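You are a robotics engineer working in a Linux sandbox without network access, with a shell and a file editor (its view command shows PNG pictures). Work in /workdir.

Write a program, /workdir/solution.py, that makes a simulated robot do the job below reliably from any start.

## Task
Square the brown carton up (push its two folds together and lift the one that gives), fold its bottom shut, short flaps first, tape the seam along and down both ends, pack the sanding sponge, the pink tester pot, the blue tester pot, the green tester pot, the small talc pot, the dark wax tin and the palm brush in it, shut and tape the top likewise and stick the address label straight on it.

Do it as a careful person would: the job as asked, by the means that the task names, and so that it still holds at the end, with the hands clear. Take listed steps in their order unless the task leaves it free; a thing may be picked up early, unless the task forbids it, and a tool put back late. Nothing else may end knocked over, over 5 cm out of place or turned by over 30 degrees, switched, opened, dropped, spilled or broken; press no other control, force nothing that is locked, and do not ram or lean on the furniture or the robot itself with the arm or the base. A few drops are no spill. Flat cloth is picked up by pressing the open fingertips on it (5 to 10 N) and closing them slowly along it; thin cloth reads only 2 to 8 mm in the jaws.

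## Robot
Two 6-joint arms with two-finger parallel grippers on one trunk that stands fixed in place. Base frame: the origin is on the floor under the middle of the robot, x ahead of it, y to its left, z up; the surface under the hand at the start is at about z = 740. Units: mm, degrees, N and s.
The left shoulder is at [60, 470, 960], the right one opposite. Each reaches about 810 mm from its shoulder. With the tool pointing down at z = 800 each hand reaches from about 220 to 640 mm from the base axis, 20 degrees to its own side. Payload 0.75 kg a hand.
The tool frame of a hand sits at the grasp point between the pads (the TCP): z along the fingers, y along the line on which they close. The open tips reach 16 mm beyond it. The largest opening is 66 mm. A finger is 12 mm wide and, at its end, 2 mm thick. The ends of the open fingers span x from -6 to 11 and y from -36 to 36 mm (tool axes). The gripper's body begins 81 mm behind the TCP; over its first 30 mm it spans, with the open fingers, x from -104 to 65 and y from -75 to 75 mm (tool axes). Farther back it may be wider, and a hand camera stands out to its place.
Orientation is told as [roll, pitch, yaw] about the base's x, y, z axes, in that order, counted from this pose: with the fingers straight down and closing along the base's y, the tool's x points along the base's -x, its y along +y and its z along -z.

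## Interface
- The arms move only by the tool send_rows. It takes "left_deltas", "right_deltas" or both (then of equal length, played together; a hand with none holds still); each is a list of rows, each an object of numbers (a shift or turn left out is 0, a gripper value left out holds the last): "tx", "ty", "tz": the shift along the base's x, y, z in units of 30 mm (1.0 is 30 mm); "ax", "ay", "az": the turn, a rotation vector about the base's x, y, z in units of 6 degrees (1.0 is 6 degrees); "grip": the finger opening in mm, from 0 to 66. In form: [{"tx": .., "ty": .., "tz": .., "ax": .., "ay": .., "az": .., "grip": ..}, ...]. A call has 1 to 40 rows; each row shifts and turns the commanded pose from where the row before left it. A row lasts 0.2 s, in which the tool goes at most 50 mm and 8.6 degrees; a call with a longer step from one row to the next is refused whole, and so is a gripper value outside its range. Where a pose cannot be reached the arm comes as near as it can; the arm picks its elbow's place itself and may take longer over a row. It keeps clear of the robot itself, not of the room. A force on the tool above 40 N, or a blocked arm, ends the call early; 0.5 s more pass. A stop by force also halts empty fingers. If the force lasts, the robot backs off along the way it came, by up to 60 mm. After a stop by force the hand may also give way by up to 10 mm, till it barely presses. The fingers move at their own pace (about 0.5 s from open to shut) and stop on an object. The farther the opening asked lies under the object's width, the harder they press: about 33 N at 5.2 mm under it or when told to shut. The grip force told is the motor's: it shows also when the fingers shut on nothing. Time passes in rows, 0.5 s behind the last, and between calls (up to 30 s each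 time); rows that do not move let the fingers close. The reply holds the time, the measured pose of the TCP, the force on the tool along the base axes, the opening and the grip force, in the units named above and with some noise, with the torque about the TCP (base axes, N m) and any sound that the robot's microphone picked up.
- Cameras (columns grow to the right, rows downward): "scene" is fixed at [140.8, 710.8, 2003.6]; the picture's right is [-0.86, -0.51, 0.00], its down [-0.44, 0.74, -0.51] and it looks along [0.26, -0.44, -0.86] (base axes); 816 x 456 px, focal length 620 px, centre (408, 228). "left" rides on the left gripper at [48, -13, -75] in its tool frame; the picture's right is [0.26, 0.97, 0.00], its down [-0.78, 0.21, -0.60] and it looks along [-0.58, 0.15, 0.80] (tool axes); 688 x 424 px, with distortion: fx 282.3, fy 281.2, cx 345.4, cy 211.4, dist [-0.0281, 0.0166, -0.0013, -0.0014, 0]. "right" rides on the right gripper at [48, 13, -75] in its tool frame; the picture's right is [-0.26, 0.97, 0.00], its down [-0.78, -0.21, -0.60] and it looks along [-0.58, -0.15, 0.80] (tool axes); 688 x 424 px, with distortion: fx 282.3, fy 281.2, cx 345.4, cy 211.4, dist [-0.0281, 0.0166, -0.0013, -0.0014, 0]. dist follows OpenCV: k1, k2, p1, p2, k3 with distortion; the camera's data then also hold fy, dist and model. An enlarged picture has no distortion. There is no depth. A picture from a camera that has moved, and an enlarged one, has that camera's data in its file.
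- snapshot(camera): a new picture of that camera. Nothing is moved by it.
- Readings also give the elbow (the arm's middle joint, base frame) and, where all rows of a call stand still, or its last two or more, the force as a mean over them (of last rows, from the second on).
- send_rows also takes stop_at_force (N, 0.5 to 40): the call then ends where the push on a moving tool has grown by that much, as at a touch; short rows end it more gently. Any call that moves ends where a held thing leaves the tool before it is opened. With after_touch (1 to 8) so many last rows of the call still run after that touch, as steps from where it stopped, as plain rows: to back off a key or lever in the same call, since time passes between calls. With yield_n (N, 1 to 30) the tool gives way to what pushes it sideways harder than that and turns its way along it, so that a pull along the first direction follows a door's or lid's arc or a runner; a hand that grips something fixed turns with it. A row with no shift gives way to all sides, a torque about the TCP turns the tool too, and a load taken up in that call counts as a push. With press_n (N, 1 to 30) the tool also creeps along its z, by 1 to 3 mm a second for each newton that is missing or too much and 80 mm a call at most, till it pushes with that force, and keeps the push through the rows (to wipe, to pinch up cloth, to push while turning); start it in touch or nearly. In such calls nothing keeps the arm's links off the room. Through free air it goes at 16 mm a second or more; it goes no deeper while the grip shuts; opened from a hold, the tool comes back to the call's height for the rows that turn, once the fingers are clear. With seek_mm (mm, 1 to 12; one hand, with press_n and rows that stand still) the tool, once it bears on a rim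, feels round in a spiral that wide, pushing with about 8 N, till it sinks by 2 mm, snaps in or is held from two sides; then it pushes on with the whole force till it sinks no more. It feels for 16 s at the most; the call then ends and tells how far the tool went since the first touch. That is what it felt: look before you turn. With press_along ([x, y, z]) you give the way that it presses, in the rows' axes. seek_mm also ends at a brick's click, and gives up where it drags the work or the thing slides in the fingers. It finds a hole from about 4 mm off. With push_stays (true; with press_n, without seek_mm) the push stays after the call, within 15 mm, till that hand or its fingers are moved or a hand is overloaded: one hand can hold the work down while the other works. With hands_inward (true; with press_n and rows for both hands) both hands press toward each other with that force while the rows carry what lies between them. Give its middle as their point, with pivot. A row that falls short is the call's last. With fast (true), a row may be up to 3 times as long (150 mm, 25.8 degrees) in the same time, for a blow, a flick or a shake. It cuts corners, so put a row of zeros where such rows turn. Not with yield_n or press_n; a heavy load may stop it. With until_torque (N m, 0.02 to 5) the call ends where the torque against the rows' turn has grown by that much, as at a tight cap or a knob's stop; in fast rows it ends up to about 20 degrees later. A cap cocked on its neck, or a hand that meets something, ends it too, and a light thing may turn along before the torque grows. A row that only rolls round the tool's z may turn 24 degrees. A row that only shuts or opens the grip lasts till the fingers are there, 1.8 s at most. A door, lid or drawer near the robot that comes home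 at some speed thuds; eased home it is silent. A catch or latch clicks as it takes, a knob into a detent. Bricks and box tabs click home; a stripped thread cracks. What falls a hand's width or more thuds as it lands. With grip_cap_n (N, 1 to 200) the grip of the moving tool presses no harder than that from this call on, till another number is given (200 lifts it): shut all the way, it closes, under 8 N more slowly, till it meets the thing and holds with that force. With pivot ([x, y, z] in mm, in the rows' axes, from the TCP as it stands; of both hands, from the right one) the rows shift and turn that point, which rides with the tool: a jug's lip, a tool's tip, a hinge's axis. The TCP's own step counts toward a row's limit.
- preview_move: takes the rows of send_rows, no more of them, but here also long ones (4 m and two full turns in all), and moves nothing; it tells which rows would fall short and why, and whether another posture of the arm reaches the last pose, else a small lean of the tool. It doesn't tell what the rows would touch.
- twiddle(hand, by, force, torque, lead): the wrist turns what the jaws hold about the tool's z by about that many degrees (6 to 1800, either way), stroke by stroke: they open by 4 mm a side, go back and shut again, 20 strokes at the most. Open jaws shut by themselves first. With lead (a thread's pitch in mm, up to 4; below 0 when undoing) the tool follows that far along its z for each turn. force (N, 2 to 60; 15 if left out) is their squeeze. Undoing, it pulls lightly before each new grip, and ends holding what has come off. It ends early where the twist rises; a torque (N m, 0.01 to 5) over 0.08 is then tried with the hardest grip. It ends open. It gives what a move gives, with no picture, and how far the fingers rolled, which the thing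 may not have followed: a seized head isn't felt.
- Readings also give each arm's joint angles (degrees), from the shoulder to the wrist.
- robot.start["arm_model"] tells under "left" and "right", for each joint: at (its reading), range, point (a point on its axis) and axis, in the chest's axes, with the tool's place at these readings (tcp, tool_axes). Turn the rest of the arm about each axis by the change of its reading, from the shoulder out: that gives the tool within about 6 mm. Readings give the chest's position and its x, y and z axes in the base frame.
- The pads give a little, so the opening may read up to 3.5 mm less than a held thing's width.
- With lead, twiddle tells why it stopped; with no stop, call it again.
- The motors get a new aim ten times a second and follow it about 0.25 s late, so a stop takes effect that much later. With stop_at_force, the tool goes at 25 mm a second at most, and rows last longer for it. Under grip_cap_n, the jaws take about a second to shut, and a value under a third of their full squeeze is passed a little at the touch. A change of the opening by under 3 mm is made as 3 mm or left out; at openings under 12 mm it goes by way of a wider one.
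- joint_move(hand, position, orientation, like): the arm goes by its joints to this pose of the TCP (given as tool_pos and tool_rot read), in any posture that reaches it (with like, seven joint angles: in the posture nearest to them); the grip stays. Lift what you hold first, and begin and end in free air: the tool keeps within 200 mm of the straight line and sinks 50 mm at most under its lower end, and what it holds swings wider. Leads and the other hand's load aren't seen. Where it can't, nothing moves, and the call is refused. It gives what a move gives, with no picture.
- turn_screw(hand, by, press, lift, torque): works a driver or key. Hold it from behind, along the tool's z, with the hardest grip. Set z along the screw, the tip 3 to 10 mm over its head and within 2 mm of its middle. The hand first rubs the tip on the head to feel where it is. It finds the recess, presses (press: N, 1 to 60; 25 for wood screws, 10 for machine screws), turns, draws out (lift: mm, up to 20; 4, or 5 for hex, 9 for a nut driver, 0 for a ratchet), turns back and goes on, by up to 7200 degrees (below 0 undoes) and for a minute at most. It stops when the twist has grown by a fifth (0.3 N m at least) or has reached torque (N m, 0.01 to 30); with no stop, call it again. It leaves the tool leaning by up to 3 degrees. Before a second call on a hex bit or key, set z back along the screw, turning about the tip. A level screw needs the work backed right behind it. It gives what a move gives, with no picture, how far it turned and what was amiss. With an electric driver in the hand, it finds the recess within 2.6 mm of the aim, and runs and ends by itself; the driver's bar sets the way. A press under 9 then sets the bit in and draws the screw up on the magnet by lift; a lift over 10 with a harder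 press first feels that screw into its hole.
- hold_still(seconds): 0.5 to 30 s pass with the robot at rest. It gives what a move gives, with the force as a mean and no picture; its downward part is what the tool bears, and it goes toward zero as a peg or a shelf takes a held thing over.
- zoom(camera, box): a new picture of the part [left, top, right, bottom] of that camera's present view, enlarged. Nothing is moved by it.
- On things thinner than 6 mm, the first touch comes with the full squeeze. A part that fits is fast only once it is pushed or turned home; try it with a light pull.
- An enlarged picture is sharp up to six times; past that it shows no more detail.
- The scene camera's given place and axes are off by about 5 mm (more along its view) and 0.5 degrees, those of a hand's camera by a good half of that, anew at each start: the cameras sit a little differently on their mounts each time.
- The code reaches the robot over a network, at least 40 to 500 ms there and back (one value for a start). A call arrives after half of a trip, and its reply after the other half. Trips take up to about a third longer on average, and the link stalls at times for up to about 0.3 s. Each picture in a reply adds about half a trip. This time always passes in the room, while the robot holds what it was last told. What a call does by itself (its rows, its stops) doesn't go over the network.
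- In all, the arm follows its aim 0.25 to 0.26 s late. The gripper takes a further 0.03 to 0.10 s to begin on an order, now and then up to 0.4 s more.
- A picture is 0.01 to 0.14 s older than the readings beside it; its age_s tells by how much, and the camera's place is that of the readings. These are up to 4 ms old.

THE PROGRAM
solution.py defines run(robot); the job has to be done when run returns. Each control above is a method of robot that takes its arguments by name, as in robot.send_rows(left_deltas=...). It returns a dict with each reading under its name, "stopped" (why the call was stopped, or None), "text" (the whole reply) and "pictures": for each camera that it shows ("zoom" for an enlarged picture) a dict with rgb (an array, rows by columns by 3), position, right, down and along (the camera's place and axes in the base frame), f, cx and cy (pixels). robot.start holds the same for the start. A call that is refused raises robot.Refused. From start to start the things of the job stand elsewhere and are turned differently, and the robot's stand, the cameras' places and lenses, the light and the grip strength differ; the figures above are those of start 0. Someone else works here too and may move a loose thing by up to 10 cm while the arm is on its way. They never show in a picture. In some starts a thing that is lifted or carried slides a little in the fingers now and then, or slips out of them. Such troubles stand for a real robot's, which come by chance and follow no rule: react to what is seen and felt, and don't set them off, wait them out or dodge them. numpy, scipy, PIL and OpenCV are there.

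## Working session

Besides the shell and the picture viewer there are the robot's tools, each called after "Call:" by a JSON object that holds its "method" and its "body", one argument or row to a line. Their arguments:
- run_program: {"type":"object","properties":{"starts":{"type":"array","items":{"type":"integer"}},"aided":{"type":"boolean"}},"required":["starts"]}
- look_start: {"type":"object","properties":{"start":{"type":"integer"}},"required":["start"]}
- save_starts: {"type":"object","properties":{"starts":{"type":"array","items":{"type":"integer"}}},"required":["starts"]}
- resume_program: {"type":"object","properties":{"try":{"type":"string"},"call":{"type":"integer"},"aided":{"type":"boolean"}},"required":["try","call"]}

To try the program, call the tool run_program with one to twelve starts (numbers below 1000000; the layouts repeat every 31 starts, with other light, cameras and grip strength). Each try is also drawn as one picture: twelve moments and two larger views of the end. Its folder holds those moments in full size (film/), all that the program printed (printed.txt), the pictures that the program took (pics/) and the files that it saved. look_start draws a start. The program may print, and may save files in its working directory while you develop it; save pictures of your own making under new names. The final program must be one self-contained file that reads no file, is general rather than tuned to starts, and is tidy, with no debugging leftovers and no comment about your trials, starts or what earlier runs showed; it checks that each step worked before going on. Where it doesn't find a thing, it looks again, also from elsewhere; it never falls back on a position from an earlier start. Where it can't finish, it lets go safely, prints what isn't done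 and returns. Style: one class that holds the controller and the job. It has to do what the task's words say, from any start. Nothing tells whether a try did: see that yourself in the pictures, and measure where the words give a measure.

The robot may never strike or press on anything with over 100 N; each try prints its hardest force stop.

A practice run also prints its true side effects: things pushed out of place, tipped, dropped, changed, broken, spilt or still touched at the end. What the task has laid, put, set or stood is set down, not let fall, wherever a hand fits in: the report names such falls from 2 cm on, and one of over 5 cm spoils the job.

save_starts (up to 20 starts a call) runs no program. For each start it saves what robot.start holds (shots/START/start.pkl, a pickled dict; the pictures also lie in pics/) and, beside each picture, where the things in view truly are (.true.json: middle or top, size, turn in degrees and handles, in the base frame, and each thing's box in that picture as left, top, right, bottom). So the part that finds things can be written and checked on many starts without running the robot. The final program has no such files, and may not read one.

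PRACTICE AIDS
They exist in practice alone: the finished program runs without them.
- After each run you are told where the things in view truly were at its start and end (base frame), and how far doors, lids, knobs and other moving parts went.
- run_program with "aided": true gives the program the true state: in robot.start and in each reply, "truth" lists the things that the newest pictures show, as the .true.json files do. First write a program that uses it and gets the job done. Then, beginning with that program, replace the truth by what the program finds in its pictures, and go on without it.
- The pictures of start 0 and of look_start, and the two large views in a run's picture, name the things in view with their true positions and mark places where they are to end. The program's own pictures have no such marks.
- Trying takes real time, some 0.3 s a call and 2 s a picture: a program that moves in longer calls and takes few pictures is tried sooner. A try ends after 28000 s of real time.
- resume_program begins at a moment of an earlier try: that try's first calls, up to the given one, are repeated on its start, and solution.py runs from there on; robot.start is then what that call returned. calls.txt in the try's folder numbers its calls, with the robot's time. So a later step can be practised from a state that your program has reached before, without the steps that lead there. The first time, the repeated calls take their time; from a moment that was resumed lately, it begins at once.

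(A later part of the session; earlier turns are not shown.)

```bash
cd /workdir && cat src/m_motion.py src/n_look.py
```

```text
class Mishap(Exception):
    """A step did not come off."""


class CartonPacker:
    """Controller and job."""

    def __init__(self, robot):
        self.robot = robot
        self.reading = robot.start
        self.errors = {"scene": np.zeros(6), "left": np.zeros(12), "right": np.zeros(12)}
        self.way = {hand: np.zeros(6) for hand in HANDS}
        self.load = {hand: None for hand in HANDS}
        self.lever = {hand: np.zeros(3) for hand in HANDS}
        self.carried = {hand: [] for hand in HANDS}
        self.blocks = {"deck": DECK, "goods": upright_block(500 * EX, 0, 600, 900, 800), "back": upright_block(900 * EX, 0, 380, 900, 1030)}
        self.goal, self.force, self.aim, self.sounds = {}, {}, {}, []
        self.carton = self.gun = self.label = self.leaflet = self.bench = self.gun_rest = self.set_down = None
        self.goods, self.gun_hold = {}, GUN_HOLD
        for hand in HANDS:
            self.adopt(hand)
        self.overview = self.shot_in(robot.start, "scene")

    # ---- Readings and motion ----

    def read_angles(self, hand, reply):
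        reading = reply if hand + "_tool_pos" in reply else self.reading
        tool = Rotation.from_euler("xyz", reading[hand + "_tool_rot"], degrees=True).as_matrix() @ DOWN
        tip = np.array(reading[hand + "_tool_pos"]) + tool[:, 2] * TIP
        told = np.delete(np.array(reading[hand + "_joint angles"], float), 2)
        exact = inverse(hand, (tip, tool), told)
        return exact if np.abs(exact - told).max() < 0.3 else told

    def angles(self, hand):
        return self.read_angles(hand, self.reading) + self.errors[hand][6:]

    def pose(self, hand):
        return forward(hand, self.angles(hand))

    def planned(self, hand):
        return forward(hand, self.goal[hand])

    def gap(self, hand):
        return self.reading[hand + "_finger_gap"]

    def command(self, hand):
        """The pose to ask for so that the soft arm comes to rest at its goal, pushing as wanted."""
        q = self.goal[hand]
        tip, tool = forward(hand, q)
        torque = joint_torques(hand, q, self.force[hand], tip + tool @ self.lever[hand])
        if self.load[hand] is not None:
            weight, place = self.load[hand]
            torque += joint_torques(hand, q, EZ * weight, tip + tool @ place)
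        return forward(hand, q - self.errors[hand][6:] + SAG + PLAY * self.way[hand] + np.degrees(torque / STIFFNESS))

    def adopt(self, hand):
        """Takes the place where the arm stands as its goal."""
        self.goal[hand], self.force[hand] = self.angles(hand), np.zeros(3)
        self.aim[hand] = self.command(hand)

    def send(self, rows, grips=None, **options):
        """Plays rows (six numbers each) for one hand or both; tells whether they ran through."""
        count = len(next(iter(rows.values())))
        for first in range(0, count, 40):
            deltas = {}
            for hand, own in rows.items():
                part = [dict(zip(("tx", "ty", "tz", "ax", "ay", "az"), map(float, row))) for row in own[first:first + 40]]
                if grips and hand in grips and first == 0:
                    part[0]["grip"] = float(grips[hand])
                deltas[hand + "_deltas"] = part
            self.reading = self.robot.send_rows(**deltas, **options)
            for line in self.reading["text"].splitlines():
                if line.startswith("heard:"):
                    self.sounds += line[6:].replace(",", " ").split()
            if self.reading["stopped"]:
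                for hand in rows:
                    self.adopt(hand)
                return False
        return True

    def follow(self, steps, grips=None, rest=0, **options):
        """Leads the arms through steps, each {hand: (joint angles, force)}; after a bump it goes on once, more slowly."""
        bumps = 0
        for _ in range(4):
            if self.send(self.rows_for(steps, rest, 1 + bumps), grips, **options) or "stop_at_force" in options:
                return
            bumps += "left the tool" not in self.reading["stopped"]
            if bumps > 1:
                break
            steps = steps[np.argmin([sum(np.abs(q - self.goal[hand]).sum() for hand, (q, _) in step.items()) for step in steps]):]
        raise Mishap(self.reading["stopped"])

    def rows_for(self, steps, rest, slowness):
        hands = [hand for hand in HANDS if hand in steps[0]]
        rows = {hand: [] for hand in hands}
        for step in steps:
            new = {}
            for hand in hands:
                q, self.force[hand] = step[hand]
                self.way[hand] = np.clip(self.way[hand] + (q - self.goal[hand]) / 0.3, -1, 1)
                self.goal[hand] = q
                aim = self.command(hand)
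                new[hand], self.aim[hand] = row_between(self.aim[hand], aim), aim
            parts = int(slowness**2 * max(max(norm(row[:3]) / 1.6, norm(row[3:]) / 1.4) for row in new.values())) + slowness
            for hand in hands:
                rows[hand] += [new[hand] / parts] * parts
        return {hand: own + [np.zeros(6)] * rest for hand, own in rows.items()}

    def move(self, *ways, step=25.0, grips=None, rest=0, **options):
        """Moves in straight lines through ways, each {hand: (tip, axes[, force to push with])}."""
        hands = [hand for hand in HANDS if any(hand in way for way in ways)]
        here = {hand: (*self.planned(hand), self.force[hand]) for hand in hands}
        q = {hand: self.goal[hand] for hand in hands}
        steps = []
        for way in ways:
            there = {hand: (*way[hand], np.zeros(3))[:3] if hand in way else here[hand] for hand in hands}
            count = max(max(norm(there[hand][0] - here[hand][0]) / step, norm(there[hand][2] - here[hand][2]) / min(step / 2, 4),
                            norm(turn_vector(there[hand][1] @ here[hand][1].T)) / min(7.0, 2 + step / 5)) for hand in hands)
            count = int(count) + 1
            for k in range(1, count + 1):
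                steps.append({})
                for hand in hands:
                    pose = between(here[hand], there[hand], k / count)
                    q[hand] = inverse(hand, pose, q[hand])
                    steps[-1][hand] = (q[hand], pose[2])
            here = there
        self.follow(steps, grips, rest, **options)

    def shift(self, step=25.0, **by):
        self.move({hand: shifted(self.planned(hand), vector) for hand, vector in by.items()}, step=step)

    def settle(self, *hands, tries=2, within=2.0):
        """Takes out what free arms still miss their goals by."""
        for _ in range(tries):
            step = {}
            for hand in hands:
                (tip, tool), (wanted_tip, wanted_tool), aim = self.pose(hand), self.planned(hand), self.aim[hand]
                if norm(tip - wanted_tip) > within or norm(turn_vector(tool @ wanted_tool.T)) > 1.0:
                    self.aim[hand] = (aim[0] + tip - wanted_tip, tool @ wanted_tool.T @ aim[1])
                    self.way[hand] = np.clip(self.way[hand] + (self.goal[hand] - self.angles(hand)) / 0.3, -1, 1)
                    step[hand] = (self.goal[hand], self.force[hand])
            if not step:
                return
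            self.follow([step])

    def bear(self, hand, most):
        """Follows up a push, by so much at the most, till it meets something; tells how far that was."""
        direction, gone = unit(self.force[hand]), 0.0
        for _ in range(4):
            given = min((self.pose(hand)[0] - self.planned(hand)[0]) @ direction, most - gone)
            if given < 3:
                break
            self.move({hand: (*shifted(self.planned(hand), direction * given), self.force[hand])}, step=4, rest=1)
            gone += given
        return gone

    def grip(self, cap=200, **openings):
        self.send({hand: [np.zeros(6)] * 3 for hand in openings}, openings, grip_cap_n=cap)

    def glide(self, *targets, grips=None):
        """Takes the arms straight through their joints' space to each of these sets of angles."""
        here, steps = {hand: self.goal[hand] for hand in targets[0]}, []
        for there in targets:
            count = int(max(np.abs(there[hand] - here[hand]).max() for hand in there) / 7.5) + 1
            steps += [{hand: (here[hand] + (there[hand] - here[hand]) * k / count, np.zeros(3)) for hand in there}
                      for k in range(1, count + 1)]
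            here = there
        self.follow(steps, grips, rest=1)

    def clearances(self, angles):
        """How far the arms, at these angles, keep from each other and from each of the things around."""
        balls = {hand: arm_balls(hand, angles.get(hand, self.goal[hand]), self.carried[hand]) for hand in HANDS}
        (left, left_radii), (right, right_radii) = balls.values()
        centres, radii = (np.concatenate([balls[hand][k] for hand in angles]) for k in (0, 1))
        return {"arm": (np.linalg.norm(left[:, None] - right, axis=2) - left_radii[:, None] - right_radii).min(),
                **{name: (block_distance(centres, block) - radii).min() for name, block in self.blocks.items()}}

    def clearance(self, angles, *unheeded):
        return min(distance for name, distance in self.clearances(angles).items() if name not in unheeded)

    def ease(self, hand, poses, posture=0, unheeded=("goods",)):
        """How well an arm takes these poses: the least of its joints' margins and its clearance."""
        q = postures(hand, poses[0])[posture]
        least = np.inf
        for pose in poses:
            q = inverse(hand, pose, q)
            least = min(least, margin(q) + 10, 1.5 * (q[2] - 32), self.clearance({hand: q}, *unheeded))
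        return least

    def swing(self, poses, grips=None, posture=0):
        """Takes the hands through free air to poses, by a detour if need be."""
        start = {hand: self.goal[hand] for hand in poses}
        end = {hand: postures(hand, pose)[posture] for hand, pose in poses.items()}

        def aside(angles, lift, pull):
            moved = {}
            for hand, q in angles.items():
                tip, tool = forward(hand, q)
                home = unit(at_height(SHOULDER[hand] + 200 * EX - tip, 0) + EY * SIDE[OTHER[hand]])
                moved[hand] = np.clip(inverse(hand, (tip + lift * EZ + pull * home, tool), q), LOWEST + 2, HIGHEST - 2)
            return moved

        def distances(angles):
            return np.array(list(self.clearances(angles).values()))

        def room(route):
            return min((distances({hand: a[hand] + (b[hand] - a[hand]) * share for hand in a}) - wanted).min()
                       for a, b in zip([start] + route, route) for share in np.linspace(0.1, 1, 10))

        wanted = np.minimum(20.0, np.minimum(distances(start), distances(end)) - 3)
        routes = [[end]] + [[aside(start, lift, pull), aside(end, lift, pull), end]
                            for lift, pull in ((50, 0), (50, 70), (110, 40), (20, 150), (110, 140), (180, 100), (180, 220))]
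        route = next((route for route in routes if room(route) >= 0), None) or max(routes, key=room)
        self.dev_route(room(route), route, start, wanted)
        self.glide(*route, grips=grips)

    # ---- Looking ----

    def shoot(self, camera, middle=None, half=330.0):
        """A picture by a hand's camera or the scene camera, the latter enlarged to the part around a middle."""
        if middle is None:
            reply = self.robot.snapshot(camera=camera)
        else:
            whole = self.overview.view
            size = np.array(whole.rgb.shape[1::-1])
            part = size * min(2 * half * whole.f / norm(middle - whole.eye) / size[1], 1)
            corner = np.clip(project(whole, middle) - part / 2, 0, size - part)
            reply = self.robot.zoom(camera=camera, box=[int(k) for k in (*corner, *(corner + part))])
        return self.shot_in(reply, camera)

    def shot_in(self, reply, camera):
        view = view_of(reply["pictures"]["zoom" if "zoom" in reply["pictures"] else camera])
        if camera == "scene":
            return Shot(camera, view, None)
        angles = self.read_angles(camera, reply)
        return Shot(camera, blot_fingers(view, *forward(camera, angles), self.gap(camera)), angles)

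    def view(self, camera, *part):
        return corrected(self.shoot(camera, *part), self.errors[camera])

    def park(self, *hands):
        self.swing({hand: (np.array([280.0, -SIDE[hand] * 620, 1090.0]), axes(leaning(EX, 15), -EX)) for hand in hands}, dict.fromkeys(hands, 66))

    def viewpoints(self, hand, target, count, near=0, far=260, border=None, sides=(135, 180, 225)):
        """Poses, on a hand's side of a border, from which its camera sees the target: one that leaves the scene camera its view, and others unlike it."""
        eyes = [np.array([x, -SIDE[hand] * y, z]) for x in (270, 340, 410) for y in range(-50, 701, 60) for z in (1030, 1120)]
        poses, angles, aside, ray = [], [], [], unit(self.overview.view.eye - target)
        for pose in (viewing(hand, eye, target, heading(side)) for eye in eyes if near <= norm((eye - target)[:2]) < far for side in sides):
            q = postures(hand, pose)[0]
            centres, radii = arm_balls(hand, q)
            apart = border is None or (SIDE[hand] * (border - centres[:, 1]) - radii).min() > 10
            if q[4] > 30 and apart and self.ease(hand, [pose], 0, ("goods",) if border is None else ("goods", "arm")) > 30:
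                poses.append(pose)
                angles.append(q)
                aside.append(np.linalg.norm(np.cross(centres - target, ray), axis=1).min())
        if not poses:
            return []
        angles = np.array(angles)
        chosen, weighted = [np.argmax(np.minimum(aside, 200) - np.abs(angles[:, 3:6:2]).sum(axis=1))], angles * [2, 2, 1, 1, 1, 0.5]
        while len(chosen) < count:
            chosen.append(np.argmax(np.linalg.norm(weighted[:, None] - weighted[chosen], axis=2).min(axis=1)))
        order = min(permutations(chosen), key=lambda order: np.abs(np.diff([self.goal[hand], *angles[list(order)]], axis=0)).max(axis=1).sum())
        return [poses[k] for k in order]

    def tour(self, **viewpoints):
        """Pictures by the hands' cameras from their viewpoints."""
        shots = []
        for k in range(max(map(len, viewpoints.values()))):
            poses = {hand: own[k] for hand, own in viewpoints.items() if k < len(own)}
            self.swing(poses, dict.fromkeys(poses, 66))
            shots += [self.shoot(hand) for hand in poses]
        return shots

    def views_of(self, shots):
        return [corrected(shot, self.errors[shot.camera]) for shot in shots]

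    def expect(self, carton=None, **changes):
        """Notes how the carton stands now."""
        self.carton = (carton or self.carton)._replace(**changes)
        self.blocks["carton"] = block_round(solids_of(self.carton), about_z(self.carton.yaw))

    def find_carton(self, *otherwise, hands=HANDS):
        """Measures the carton, which is as expected or else differs from that in one of the given ways."""
        guesses = [self.carton] + [self.carton._replace(**changes) for changes in otherwise]
        for count, radius, turns in ((1, 120, (-12, 0, 12)), (2, 240, range(-45, 46, 15)), (3, 240, range(-75, 91, 15))):
            rim = self.carton.rim
            shots = self.tour(**{hand: self.viewpoints(hand, rim, count, 220, 380, rim[1] if len(hands) > 1 else None) for hand in hands})
            views = self.views_of(shots + [self.shoot("scene", rim, radius + 170)])
            fits = [fit_carton(views, seek_carton(views, guess, radius, turns)) for guess in guesses]
            carton, share = fits[likeliest(views, [carton for carton, _ in fits])]
            self.dev_carton('find', views, guesses, carton, share)
            if share > 0.3 - 0.03 * count:
                self.expect(carton)
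                return views
        raise Mishap("the carton is not to be seen")

    def approach(self, way, opening):
        """Brings the hands to way(rim, yaw) beside the carton, and anew if that is moved meanwhile; gives its rim and yaw."""
        for _ in range(3):
            before, poses = self.carton, way(*self.carton[:2])
            self.swing(poses, dict.fromkeys(poses, opening))
            views = [self.view(hand) for hand in poses] + [self.view("scene", before.rim, 280)]
            (seen, share), (same, _) = (fit_carton(views, guess) for guess in (seek_carton(views, before, 120), before))
            self.dev_carton('approach', views, [before], seen, share)
            seen = (same, seen)[likeliest(views, [same, seen])]
            if norm(seen.rim - before.rim) < 15:
                return before[:2]
            self.expect(seen)
            self.find_carton()
            if norm(self.carton.rim - before.rim) < 8:
                poses = way(*self.carton[:2])
                self.swing(poses, dict.fromkeys(poses, opening))
                return self.carton[:2]
        raise Mishap("the carton does not stay in its place")

    def search(self, what, spot, least, hand, middle, views=()):
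        """What spot(views) finds with a high enough score, looking from more and more places."""
        found = None
        for count in (0, 3, 5) if views else (2, 3, 5):
            if count:
                views = [*views, *self.views_of(self.tour(**{hand: self.viewpoints(hand, middle, count, 0, 200 + 30 * count)})), self.view("scene", middle)]
            before, found = found, spot(views)
            self.dev_found(what, found)
            if found.score > least * (0.6 if before and norm(found.place - before.place) < 8 else 1):
                return found
        raise Mishap(f"the {what} is not to be seen")

    # ---- Finding the things ----

    def look_round(self):
        """Pictures of the flat carton by both hands, and of what lies to either side of it."""
        middle, round_about = self.carton.rim, range(0, 360, 45)
        beside, among = middle + [60, -370, 50], middle + [0, 360, 0]
        self.park("right")
        shots = self.tour(left=self.viewpoints("left", middle, 6, 0, 300, middle[1] - 140, round_about),
                          right=self.viewpoints("right", beside, 4, 0, 220, middle[1] - 140))
        self.swing({"left": self.viewpoints("left", among, 1, 0, 260, middle[1] + 200)[0]})
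        shots += self.tour(left=self.viewpoints("left", among, 4, 0, 260, middle[1] + 140),
                           right=self.viewpoints("right", middle, 6, 0, 300, middle[1] + 140, round_about))
        self.park(*HANDS)
        return shots + [self.shoot("scene", middle, 480)]

    def calibrate(self, shots):
        """Finds the errors of joints and cameras from pictures of the flat carton; tells whether they agree."""
        carton = seek_carton(self.views_of(shots), self.carton, 120, (-10, -5, 0, 5, 10))

        def errors(values):
            return dict(zip(("scene", *HANDS), np.split(values[3:], [6, 18])))

        def lying(values):
            return carton._replace(rim=at_height(values, LYING), yaw=values[2])

        def stage(values):
            solids = solids_of(lying(values))
            return [Sight(corrected(shot, errors(values)[shot.camera]), solids, brownness) for shot in shots]

        arm = [2.0] * 3 + [0.3] * 3 + [1.0, 0.6, 0.7, 3.0, 2.0, 2.0]
        values, shares = fit(stage, [*carton.rim[:2], carton.yaw] + [0] * 30, [15, 15, 3] + [5] * 3 + [0.5] * 3 + arm * 2,
                             (60, 50, 40, 30, 20, 12, 6, 3, 3))
        self.dev_calibration(shots, values, shares)
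        self.expect(lying(values))
        if any(sum(share > 0.2 for shot, share in zip(shots, shares) if shot.camera == hand) < 4 for hand in HANDS):
            return False
        for hand in HANDS:
            self.goal[hand] = self.goal[hand] + errors(values)[hand][6:] - self.errors[hand][6:]
        self.errors = errors(values)
        return True

    def find_gun(self, middle, views=()):
        self.note_gun(self.search("tape gun", lambda views: spot_gun(views, middle, 260), 0.5, "right", middle, views))

    def note_gun(self, gun):
        self.gun = gun
        self.blocks["roll"] = upright_block(gun.place + about_z(gun.yaw) @ GUN_ROLL, gun.yaw, 50, 50, 797)
        self.blocks["gun"] = upright_block(gun.place + about_z(gun.yaw) @ [-135, 15, 0], gun.yaw, 160, 28, 790)

    def find_label(self, middle, views=()):
        self.label = self.search("label", lambda views: spot_label(views, middle, 170), 0.25, "right", middle, views)
        self.blocks["feeder"] = upright_block(self.label.place + 25 * heading(self.label.yaw), self.label.yaw, 65, 60, LABEL_HEIGHT)

    def may_hold_goods(self, points):
        """Tells of points whether they lie in this job's part of the bench and beside the carton."""
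        beside = block_distance(at_height((0, 0), self.blocks["carton"][0][2]) + points.reshape(-1, 3) * [1, 1, 0], self.blocks["carton"]) > 0
        return beside.reshape(points.shape[:-1]) & np.all((points[..., :2] > self.bench[0]) & (points[..., :2] < self.bench[1]), axis=-1)

    def find_good(self, name, views=(), anywhere=False):
        """Looks for one of the goods near its last place and then all over the bench."""
        least = 0.85 if GOODS[name].hue is None else 0.5 if GOODS[name].banded else 0.4

        def spot(views):
            near = None if anywhere else spot_good(name, views, self.goods[name].place, 160, self.may_hold_goods)
            return near if near and near.score > least else spot_good(name, views, np.mean(self.bench, axis=0), 380, self.may_hold_goods)

        middle = at_height(self.bench[1] - [190, 230], TABLE) if anywhere else self.goods[name].place
        self.goods[name] = self.search(name, spot, least, "left", middle, views)

    def survey(self):
        """Finds the carton, the gun, the label, the leaflet behind them and the goods."""
        views = self.views_of([self.shot_in(self.robot.start, camera) for camera in self.errors])
        self.expect(self.carton or seek_carton(views, Carton(np.array([390.0, 0.0, LYING]), -90.0, 2.0, np.zeros(4)), 200, range(-30, 41, 10)))
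        self.dev_log('rough', self.carton)
        shots = self.look_round()
        if not self.calibrate(shots):
            raise Mishap("the flat carton is not to be seen")
        views = self.views_of(shots)
        self.find_gun(self.carton.rim + 290 * heading(self.carton.yaw), views)
        roll = self.blocks["roll"][0]
        above = [view for view in views if norm((view.eye - roll - [30, -150, 0])[:2]) < 270]
        self.find_label(roll + [30, -150, 75], above)
        among = roll + [-50, 640, 0]
        self.leaflet = self.search("leaflet", lambda views: spot_leaflet(views, roll + [140, 540, 0], 100), 0.25, "left", among, views)
        foot, slope = self.leaflet.place, about_z(self.leaflet.yaw) @ about_y(27)
        self.bench = np.array([[roll[0] - 248, roll[1] + 50], [foot[0] + 25, roll[1] + 820]])
        self.blocks["leaflet"] = (foot + slope @ [100, 290, 150], slope, np.array([100, 500, 150.0]))
        self.blocks["sill"] = upright_block(roll + 427 * EX, 0, 200, 1200, 815)
        self.blocks["back"] = upright_block(roll + 517 * EX, 0, 200, 1200, 2000)
        for name in GOODS:
            self.find_good(name, views, anywhere=True)
```

```bash
cd /workdir && cat src/o_plan.py src/p_fold.py
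```

```text
    # ---- Choosing places ----

    def flat_spot(self):
        """Where the flat carton's middle is to lie for squaring up."""
        x, roll = min(np.clip(self.carton.rim[0], 400, 440), self.leaflet.place[0] - 150), self.blocks["roll"][0]
        return np.array([x, roll[1] + max(282, 248 + np.sqrt(max(76**2 - (roll[0] - x + 38) ** 2, 0))), LYING])

    def work_spot(self, height):
        """Where both hands get at the standing carton."""
        return np.array([max(370, self.bench[0, 0] + 95), max(20, self.blocks["roll"][0][1] + 205), height])

    def taping_spot(self, height):
        """The place and yaw, beside the gun, at which the right arm gets round both ends of the carton with the gun."""
        grasp = self.on_gun(self.gun.place, about_z(self.gun.yaw))
        taking = [arm_balls("right", postures("right", pose)[0]) for pose in (grasp, backed(grasp, 60))]
        things = [self.blocks[name] for name in ("gun", "feeder", "sill", "leaflet")]
        rounds = [(self.blocks["roll"][0], 54)] + [part for name, found in self.goods.items() for part in discs(name, found)]
        edge = np.array([(a, b, 0) for a in np.linspace(-1, 1, 7) for b in np.linspace(-1, 1, 5) if max(abs(a), abs(b)) == 1]) * [*CORNER, 0]
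        carried = [gun_balls(GUN_HOLD)]

        def worth(x, y, yaw):
            top, (u, v) = np.array([x, y, height]), level_axes(yaw)
            block, outline = upright_block(top, yaw, *CORNER, height), at_height(top, TABLE + 10) + edge @ about_z(yaw).T
            room = min(x - self.bench[0, 0] - 80, *(block_distance(outline, thing).min() for thing in things),
                       *(block_distance(at_height(middle, TABLE + 10)[None], block)[0] - radius for middle, radius in rounds))
            least = min(room - 12, *((block_distance(centres, block) - radii).min() for centres, radii in taking))
            if least < -15:
                return least - 100
            for along, up, lean in ((150, -50, 4), (120, 25, 4), (-135, 12, 50), (-136, -60, 54)):
                q = postures("right", self.on_gun(top + along * u + up * EZ, gun_axes(-u, lean)))[0]
                centres, radii = arm_balls("right", q, carried)
                clear = min((block_distance(centres, self.blocks[name]) - radii).min() for name in ("deck", "sill", "back", "feeder"))
                least = min(least, 1.5 * (q[2] - 38), margin(q), clear - 3)
            for pose in ((top - 45 * u, tilted(-u, v, 20, 0, 1)), (top + 60 * v + 10 * u, tilted(-u, v, 20, 35, 1))):
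                least = min(least, 1.5 * (postures("left", pose)[0][2] - 38))
            return least

        best = max(product(range(340, 561, 20), range(-180, 121, 20), range(-60, -9, 10)), key=lambda spot: worth(*spot))
        x, y, yaw = max((np.add(best, by) for by in product((-10, 0, 10), (-10, 0, 10), (-5, 0, 5))), key=lambda spot: worth(*spot))
        self.dev_log('taping spot', x, y, yaw, worth(x, y, yaw))
        return np.array([x, y, height]), float(yaw)

    def room_at(self, points, name):
        """How far points lie from the goods other than the named one."""
        others = [part for other, found in self.goods.items() if other != name for part in discs(other, found)]
        return np.min([np.full(len(points), 99.0)] + [np.linalg.norm((points - middle)[:, :2], axis=1) - radius for middle, radius in others], axis=0)

    def out_of_the_way(self, points):
        """How far points lie outside the room that the carton will take, and within the left hand's reach."""
        points, (rim, yaw, skew, _) = points * [1, 1, 0] + TABLE * EZ, self.carton
        away = [np.linalg.norm(points - self.work_spot(TABLE), axis=1) - 165, 660 - np.linalg.norm((points - SHOULDER["left"])[:, :2], axis=1)]
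        if skew < 45:
            spot = self.flat_spot()
            away += [block_distance(points, upright_block(rim + (spot - rim) * share, yaw + (-90 - yaw) * share, 205, 141, 900)) - 12 * share
                     for share in (0, 0.5, 1)]
            away.append(np.linalg.norm(points - spot - [-30, 235, 0], axis=1) - 28)
        return np.min(away, axis=0)

    # ---- Squaring up and standing ----

    def drag_flat(self):
        """Slides the flat carton under two fingertips to where the hands get at its folds."""
        spot = self.flat_spot()

        def fingers(rim, yaw, up=60.0, force=np.zeros(3)):
            tips = {hand: rim + SIDE[hand] * 150 * heading(yaw) + (11 + up) * EZ for hand in HANDS}
            return {hand: (tip, reaching(hand, tip, 14), force) for hand, tip in tips.items()}

        for _ in range(3):
            if norm(self.carton.rim - spot) < 16 and abs(self.carton.yaw + 90) < 5:
                return
            rim, yaw = self.approach(fingers, 0)
            pull = 2 * unit(spot - rim)
            self.move(fingers(rim, yaw, 8), step=15)
            self.settle(*HANDS, tries=1)
            self.move(*[fingers(rim, yaw, 8)] * 5, fingers(rim, yaw, 8, pull), fingers(spot, -90, 8, pull), step=6, rest=2, press_n=4, press_along=[0, 0, -1])
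            self.dev_rep('dragged')
            self.move(fingers(spot, -90, 80), step=15)
            self.settle(*HANDS)
            self.expect(rim=spot, yaw=-90.0)
            self.find_carton()

    def push_folds(self):
        """Pushes the two folds together, lifts the one that gives and bends the walls past square."""
        start = self.carton.skew if self.carton.skew > 6 else 2.0

        def folds(rim, yaw, angle, slide=0.0):
            u, v = level_axes(yaw)
            front = rim - 30 * v + (slide - HALF_WIDTH * cos_sin(start)[0]) * u
            return front - 124 * u, front + 122 * u + 170 * (cos_sin(angle)[0] * u + cos_sin(angle)[1] * EZ * (angle > 3))

        def beside(rim, yaw, up=70.0):
            (u, v), (left, right) = level_axes(yaw), folds(rim, yaw, start)
            return {"left": (left - 15 * u + up * EZ, axes(leaning(u, 14), u)), "right": (right + 16 * u + up * EZ, tilted(-v, u, 8, 10, 1))}

        rim, yaw = self.approach(beside, 0)
        u, v = level_axes(yaw)
        self.move(beside(rim, yaw, 14), step=15)
        self.settle(*HANDS)
        self.move(beside(rim, yaw, 1), step=4)

        def push(force, angle, slide=0.0, lean=14.0, roll=0.0, lift=0.0):
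            left, right = folds(rim, yaw, angle, slide)
            squeeze = unit(right - left) * force
            return {"left": (left, axes(leaning(u, lean), u) @ about_z(roll), squeeze - 4 * EZ),
                    "right": (right, tilted(-v, u, 8, 10, 1), EZ * lift - squeeze)}

        self.move(push(0, start, lift=-2), push(6, start, lift=-2), step=3, rest=2)
        self.dev_rep('touch')
        if start < 10:
            span = norm(self.pose("left")[0] - self.pose("right")[0])
            self.move(push(16, start), push(20, 5, lift=4), push(22, 10, lift=4), step=5, rest=4)
            self.dev_rep(22)
            self.dev_see('10')
            for force in (20, 23, 24):
                self.move(push(force, 20, lift=2), step=5, rest=3)
                self.dev_rep(force)
                if norm(self.pose("left")[0] - self.pose("right")[0]) < span - 4:
                    break
            else:
                self.move(push(10, 5), step=8)
                raise Mishap("neither fold gives")
        self.move(*(push(*args) for args in ((12, 24, 5), (8, 35, 20, 22), (5, 50, 45, 32, 90)) if args[1] > min(start, 49)), step=8)
        self.dev_see('50')
        middle = rim + (110 - HALF_WIDTH * cos_sin(start)[0]) * u

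        def bend(angle, levelled, lean):
            c, s = cos_sin(angle)
            tip = turn(v * np.degrees(np.arctan2(170 * s, 240 + 170 * c)) * levelled)
            left, right = tip @ (-240 * u), tip @ (170 * (c * u + s * EZ))
            hinge = middle - 30 * v - u * ((left + right) @ u) / 2
            return {"left": (hinge + left - 2 * u + 2 * EZ, axes(leaning(u, lean), -v), 2 * u),
                    "right": (hinge + right - 4 * EZ, tilted(-v, u, 0, 10, 1), -2 * u)}

        self.move(*(bend(*args) for args in ((60, .5, 35), (75, .8, 38), (90, 1, 40), (105, 1, 45), (120, 1, 50), (135, 1, 55))), step=8, rest=20)
        self.dev_see('over')
        self.move(*(bend(*args) for args in ((120, .9, 55), (105, .6, 55), (95, .3, 55), (85, .1, 50), (75, 0, 50), (60, 0, 50))), step=10)
        self.shift(left=-20 * u + 25 * EZ, right=40 * u + 50 * EZ)
        self.shift(left=-20 * u + 130 * EZ, right=20 * u + 30 * EZ)
        self.expect(rim=middle, skew=85.0)

    def square_up(self):
        if self.carton.skew < 6:
            for name in GOODS:
                if min(self.out_of_the_way(middle[None])[0] - radius for middle, radius in discs(name, self.goods[name])) < 0:
                    self.relocate(name)
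            self.drag_flat()
        if self.carton.skew < 65:
            self.push_folds()
        self.find_carton({"skew": 55.0}, {"skew": 25.0}, {"skew": 2.0})
        if self.carton.skew < 65:
            raise Mishap("the carton has not stayed square")

    def stand(self):
        """Takes the lying carton by the short flaps that face the robot and stands it on its other end."""
        spot, up = self.work_spot(INVERTED), (HALF_WIDTH + 4.5) * EZ

        def tipping(rim, yaw, tilt):
            for tipped in range(0, 91, 15):
                share, (c, s) = tipped / 90, cos_sin(tipped)
                middle = at_height(rim + (spot - rim) * share, TABLE + 140 * s + 88 * c + 25)
                yield stand_grip(middle, yaw + (-90 - yaw) * share, tipped, tilt, 20 * share)

        def worth(tilt):
            ways = [stand_grip(self.carton.rim + up, self.carton.yaw, 0, tilt), *tipping(*self.carton[:2], tilt)]
            return min(20, *(self.ease(hand, [way[hand] for way in ways], 0, ("goods", "carton", "arm")) for hand in HANDS))

        tilt = max((32, 36, 40, 44, 48, 52), key=worth)
        self.dev_log('tilt', tilt, worth(tilt))
        rim, yaw = self.approach(lambda rim, yaw: shifted_way(stand_grip(rim + up, yaw, 0, 55, back=90), 50 * EZ), 56)
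        self.move(stand_grip(rim + up, yaw, 0, tilt, back=65))
        self.settle(*HANDS)
        self.move(stand_grip(rim + up, yaw, 0, tilt), step=12)
        self.settle(*HANDS, tries=1)
        self.pinch_flaps(*HANDS)
        self.set_down = self.lower_carton
        self.move(*tipping(rim, yaw, tilt), step=15)
        self.settle(*HANDS)
        self.lower_carton()
        self.grip(left=30, right=30)
        middle = spot - HALF_HEIGHT * EZ
        self.move(stand_grip(middle, -90, 90, 22, 5), stand_grip(middle, -90, 90, 7, 5, depth=-25), step=15, grips=dict.fromkeys(HANDS, 40))
        self.expect(Carton(spot, -90.0, 90.0, np.array([-8.0, -8.0, 0, 0])))
        self.find_carton({"rim": at_height(spot, LYING)})
        if self.carton.rim[2] != INVERTED:
            raise Mishap("the carton has not stayed on its end")

    def pinch_flaps(self, *hands):
        self.grip(**dict.fromkeys(hands, 0))
        self.dev_rep('pinched')
        if not all(1.2 < self.gap(hand) < 9 for hand in hands):
            raise Mishap("a hand has missed its flap")

    def lower_carton(self):
        self.set_down = None
        depth = min(self.pose(hand)[0][2] for hand in HANDS) - TABLE - 60
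        self.move({hand: shifted(self.planned(hand), -min(depth, 60) * EZ) for hand in HANDS}, step=4, stop_at_force=8)

    # ---- Folding ----

    def carry_by_short_flaps(self):
        """Takes the standing carton by its short flaps to the work spot and keeps hold of them; gives that spot."""
        spot = self.work_spot(self.carton.rim[2])

        def both(rim, yaw, fold=-10.0, radius=115.0):
            return {hand: short_flap_grip(rim, yaw, hand, fold, -20, radius) for hand in HANDS}

        rim, yaw = self.approach(both, 56)
        self.move(both(rim, yaw, -3, 50), step=12)
        self.settle(*HANDS, tries=1)
        self.pinch_flaps(*HANDS)
        carrying = [both(rim + (spot - rim) * share + 5 * EZ, yaw + (-90 - yaw) * share, -3, 50) for share in (0, 0.5, 1)]
        self.move(*carrying, both(spot, -90, -3, 50), step=15)
        self.expect(rim=spot, yaw=-90.0)
        return spot

    def crease_short_flaps(self):
        """Starts the crease of each short flap while the other hand steadies the carton."""
        spot = self.carry_by_short_flaps()

        def hold(hand, fold, radius=50.0):
            return {hand: short_flap_grip(spot, -90, hand, fold, -20 - 0.4 * max(fold - 10, 0) * (hand == "right"), radius)}

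        self.move({**hold("left", 15), **hold("right", -14)})
        for hand in HANDS:
            self.move(*(hold(hand, fold) for fold in (15, 30, 42, 18)), step=10)
            self.grip(**{hand: 30})
            self.move(hold(hand, 18, 110), shifted_way(hold(hand, -20, 110), 30 * EZ - 40 * SIDE[hand] * EY), step=20)
        self.expect(folds=np.array([10.0, 10.0, 0, 0]))
        self.find_carton()

    def tuck_short_flaps(self):
        """Bends both short flaps so far in that they spring back no higher than level."""
        splay = np.clip(-min(self.carton.folds[:2]), 0, 30)

        def push(rim, yaw, fold=-splay, lean=35.0, off=50.0, lift=75.0):
            inward = {hand: -SIDE[hand] * heading(yaw) for hand in HANDS}
            return {hand: (on_flap(rim - HALF_LENGTH * way + (lift - 3.5) * EZ, way, fold, 62, off), axes(leaning(way, lean), way))
                    for hand, way in inward.items()}

        rim, yaw = self.approach(push, 40)
        bends = [push(rim, yaw, fold, lean, 6, 0)
                 for fold, lean in ((15, 35), (30, 33), (50, 30), (70, 30), (90, 30), (110, 25), (125, 18), (140, 10), (150, 5), (158, 0))]
        self.move(push(rim, yaw, lift=20), push(rim, yaw, off=24, lift=0), step=15)
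        self.settle(*HANDS)
        self.move(*bends, step=8)
        self.reading = self.robot.hold_still(seconds=25)
        self.dev_rep('tucked')
        self.dev_see('in')
        self.move(*bends[-2:3:-1], push(rim, yaw, 70, 30, 25, 0), push(rim, yaw, 50, 30, 25, 60), step=15)
        longs = self.carton.folds[2:]
        self.expect(folds=np.array([90, 90, *longs]))
        self.find_carton({"folds": np.array([30, 90, *longs])}, {"folds": np.array([90, 30, *longs])})
        if min(self.carton.folds[:2]) < 55:
            raise Mishap("a short flap has sprung up again")

    def take_long_flaps(self, hands):
        """Takes hold of upright long flaps, the far one with the left hand; with both hands, carries the carton to the gun."""
        splays = np.clip(-self.carton.folds[2:], -30, 30)

        def hold(rim, yaw, radius=110.0, out=1.4):
            (u, v), lean = level_axes(yaw), 20 + 0.2 * (radius - 32)
            poses = {"left": (rim + (HALF_WIDTH + out * splays[1]) * v - 45 * u + radius * EZ, tilted(-u, v, lean, 0, 1)),
                     "right": (rim - (HALF_WIDTH + out * splays[0]) * v + 58 * u + (radius + 15) * EZ, tilted(u, v, 20, 0, -1))}
            return {hand: poses[hand] for hand in hands}

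        rim, yaw = self.approach(hold, 56)
        self.move(hold(rim, yaw, 60, 1.2), hold(rim, yaw, 32, 0.6), step=12)
        self.settle(*hands)
        self.pinch_flaps(*hands)
        if hands == HANDS:
            spot, new_yaw = self.taping_spot(rim[2])
            carrying = [hold(rim + (spot - rim) * share + 2 * EZ, yaw + (new_yaw - yaw) * share**0.6, 32, 0) for share in np.linspace(0, 1, 9)]
            self.move(hold(rim, yaw, 32, 0), *carrying, hold(spot, new_yaw, 32, 0), step=15)
            self.settle(*HANDS, tries=1)
            self.expect(rim=spot, yaw=new_yaw)
            self.dev_see('carried')
            self.grip(right=30)
            self.move({"right": hold(spot, new_yaw, 100, 0)["right"]}, step=15)

    def fold_long_flaps(self):
        """The right hand folds the near flap; the left, which holds the far one, folds that and takes over both."""
        (rim, yaw, _, folds), holding = self.carton, self.planned("left")
        (u, v), first = level_axes(yaw), folds[2] if folds[2] > 30 else 0.0

        def near(fold, radius=70.0, off=3.0, effort=1.0):
            push = flap_force(v, fold, radius) * effort
            return {"right": (on_flap(rim - HALF_WIDTH * v + 20 * u, v, fold, radius, off), tilted(u, v, 25, -17, -1), push),
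                    "left": (*holding, -v * (push @ v))}

        def far(fold, lean, radius, opening, effort=1.0):
            point = on_flap(rim + HALF_WIDTH * v - 45 * u, -v, fold, radius, 3)
            return {"left": (*by_finger(point, tilted(-u, v, 20, -lean, 1), v, opening), flap_force(-v, fold, radius) * effort)}

        clear = 20 + max(-folds[2], 0)
        self.swing({"right": near(0, 115, clear + 5)["right"][:2]}, {"right": 0})
        self.move(near(first, 70, clear, 0), step=15)
        self.settle("right")
        self.move(*(near(fold) for fold in np.linspace(first, 90, 7)), step=7)
        self.move({"right": (*self.planned("right"), -18 * EZ)}, step=6, rest=2)
        self.dev_see('pressed')
        self.move(far(20, 20, 32, 6, 0), far(35, 35, 32, 6, 0), step=8)
        self.grip(left=28)
        self.move(far(25, 20, 70, 28, 0), step=12)
        self.move(*(far(fold, lean, 71, 28) for fold, lean in ((40, 15), (55, 10), (72, 5), (90, 0))), step=7)
        self.move({"left": (*self.planned("left"), -24 * EZ), "right": self.planned("right")}, step=6, rest=2)
        self.shift(right=80 * EZ + 30 * u - 40 * v)

    def press_long_flaps(self):
        """Presses both long flaps, which lean inward, down with the left hand's open fingers."""
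        def above(rim, yaw, up=100.0, force=0.0):
            u, v = level_axes(yaw)
            return {"left": (rim - 45 * u + up * EZ, tilted(-u, v, 20, 0, 1), -force * EZ)}

        rim, yaw = self.approach(lambda rim, yaw: {"left": above(rim, yaw)["left"][:2]}, 66)
        self.settle("left")
        self.move(above(rim, yaw, 50), above(rim, yaw, 20, 12), step=6)
        self.move(above(rim, yaw, 3, 24), step=4, rest=2, grips={"left": 28})

    def shut_long_flaps(self):
        """Folds the long flaps and leaves the left hand on both, across the seam."""
        near, far = self.carton.folds[2:]
        if far > 30:
            self.press_long_flaps()
        else:
            self.take_long_flaps(HANDS if near < 30 else ("left",))
            self.fold_long_flaps()
        self.dev_see('shut')
        self.dev_rep('shut')
        self.expect(folds=np.full(4, 90.0))
        self.find_carton({"folds": np.array([90, 90, 45.0, 90])}, {"folds": np.array([90, 90, 90, 45.0])}, hands=("right",))
        if min(self.carton.folds[2:]) < 68 or abs(self.pose("left")[0][2] - self.carton.rim[2] - 3) > 14:
            raise Mishap("the long flaps are not down")
```

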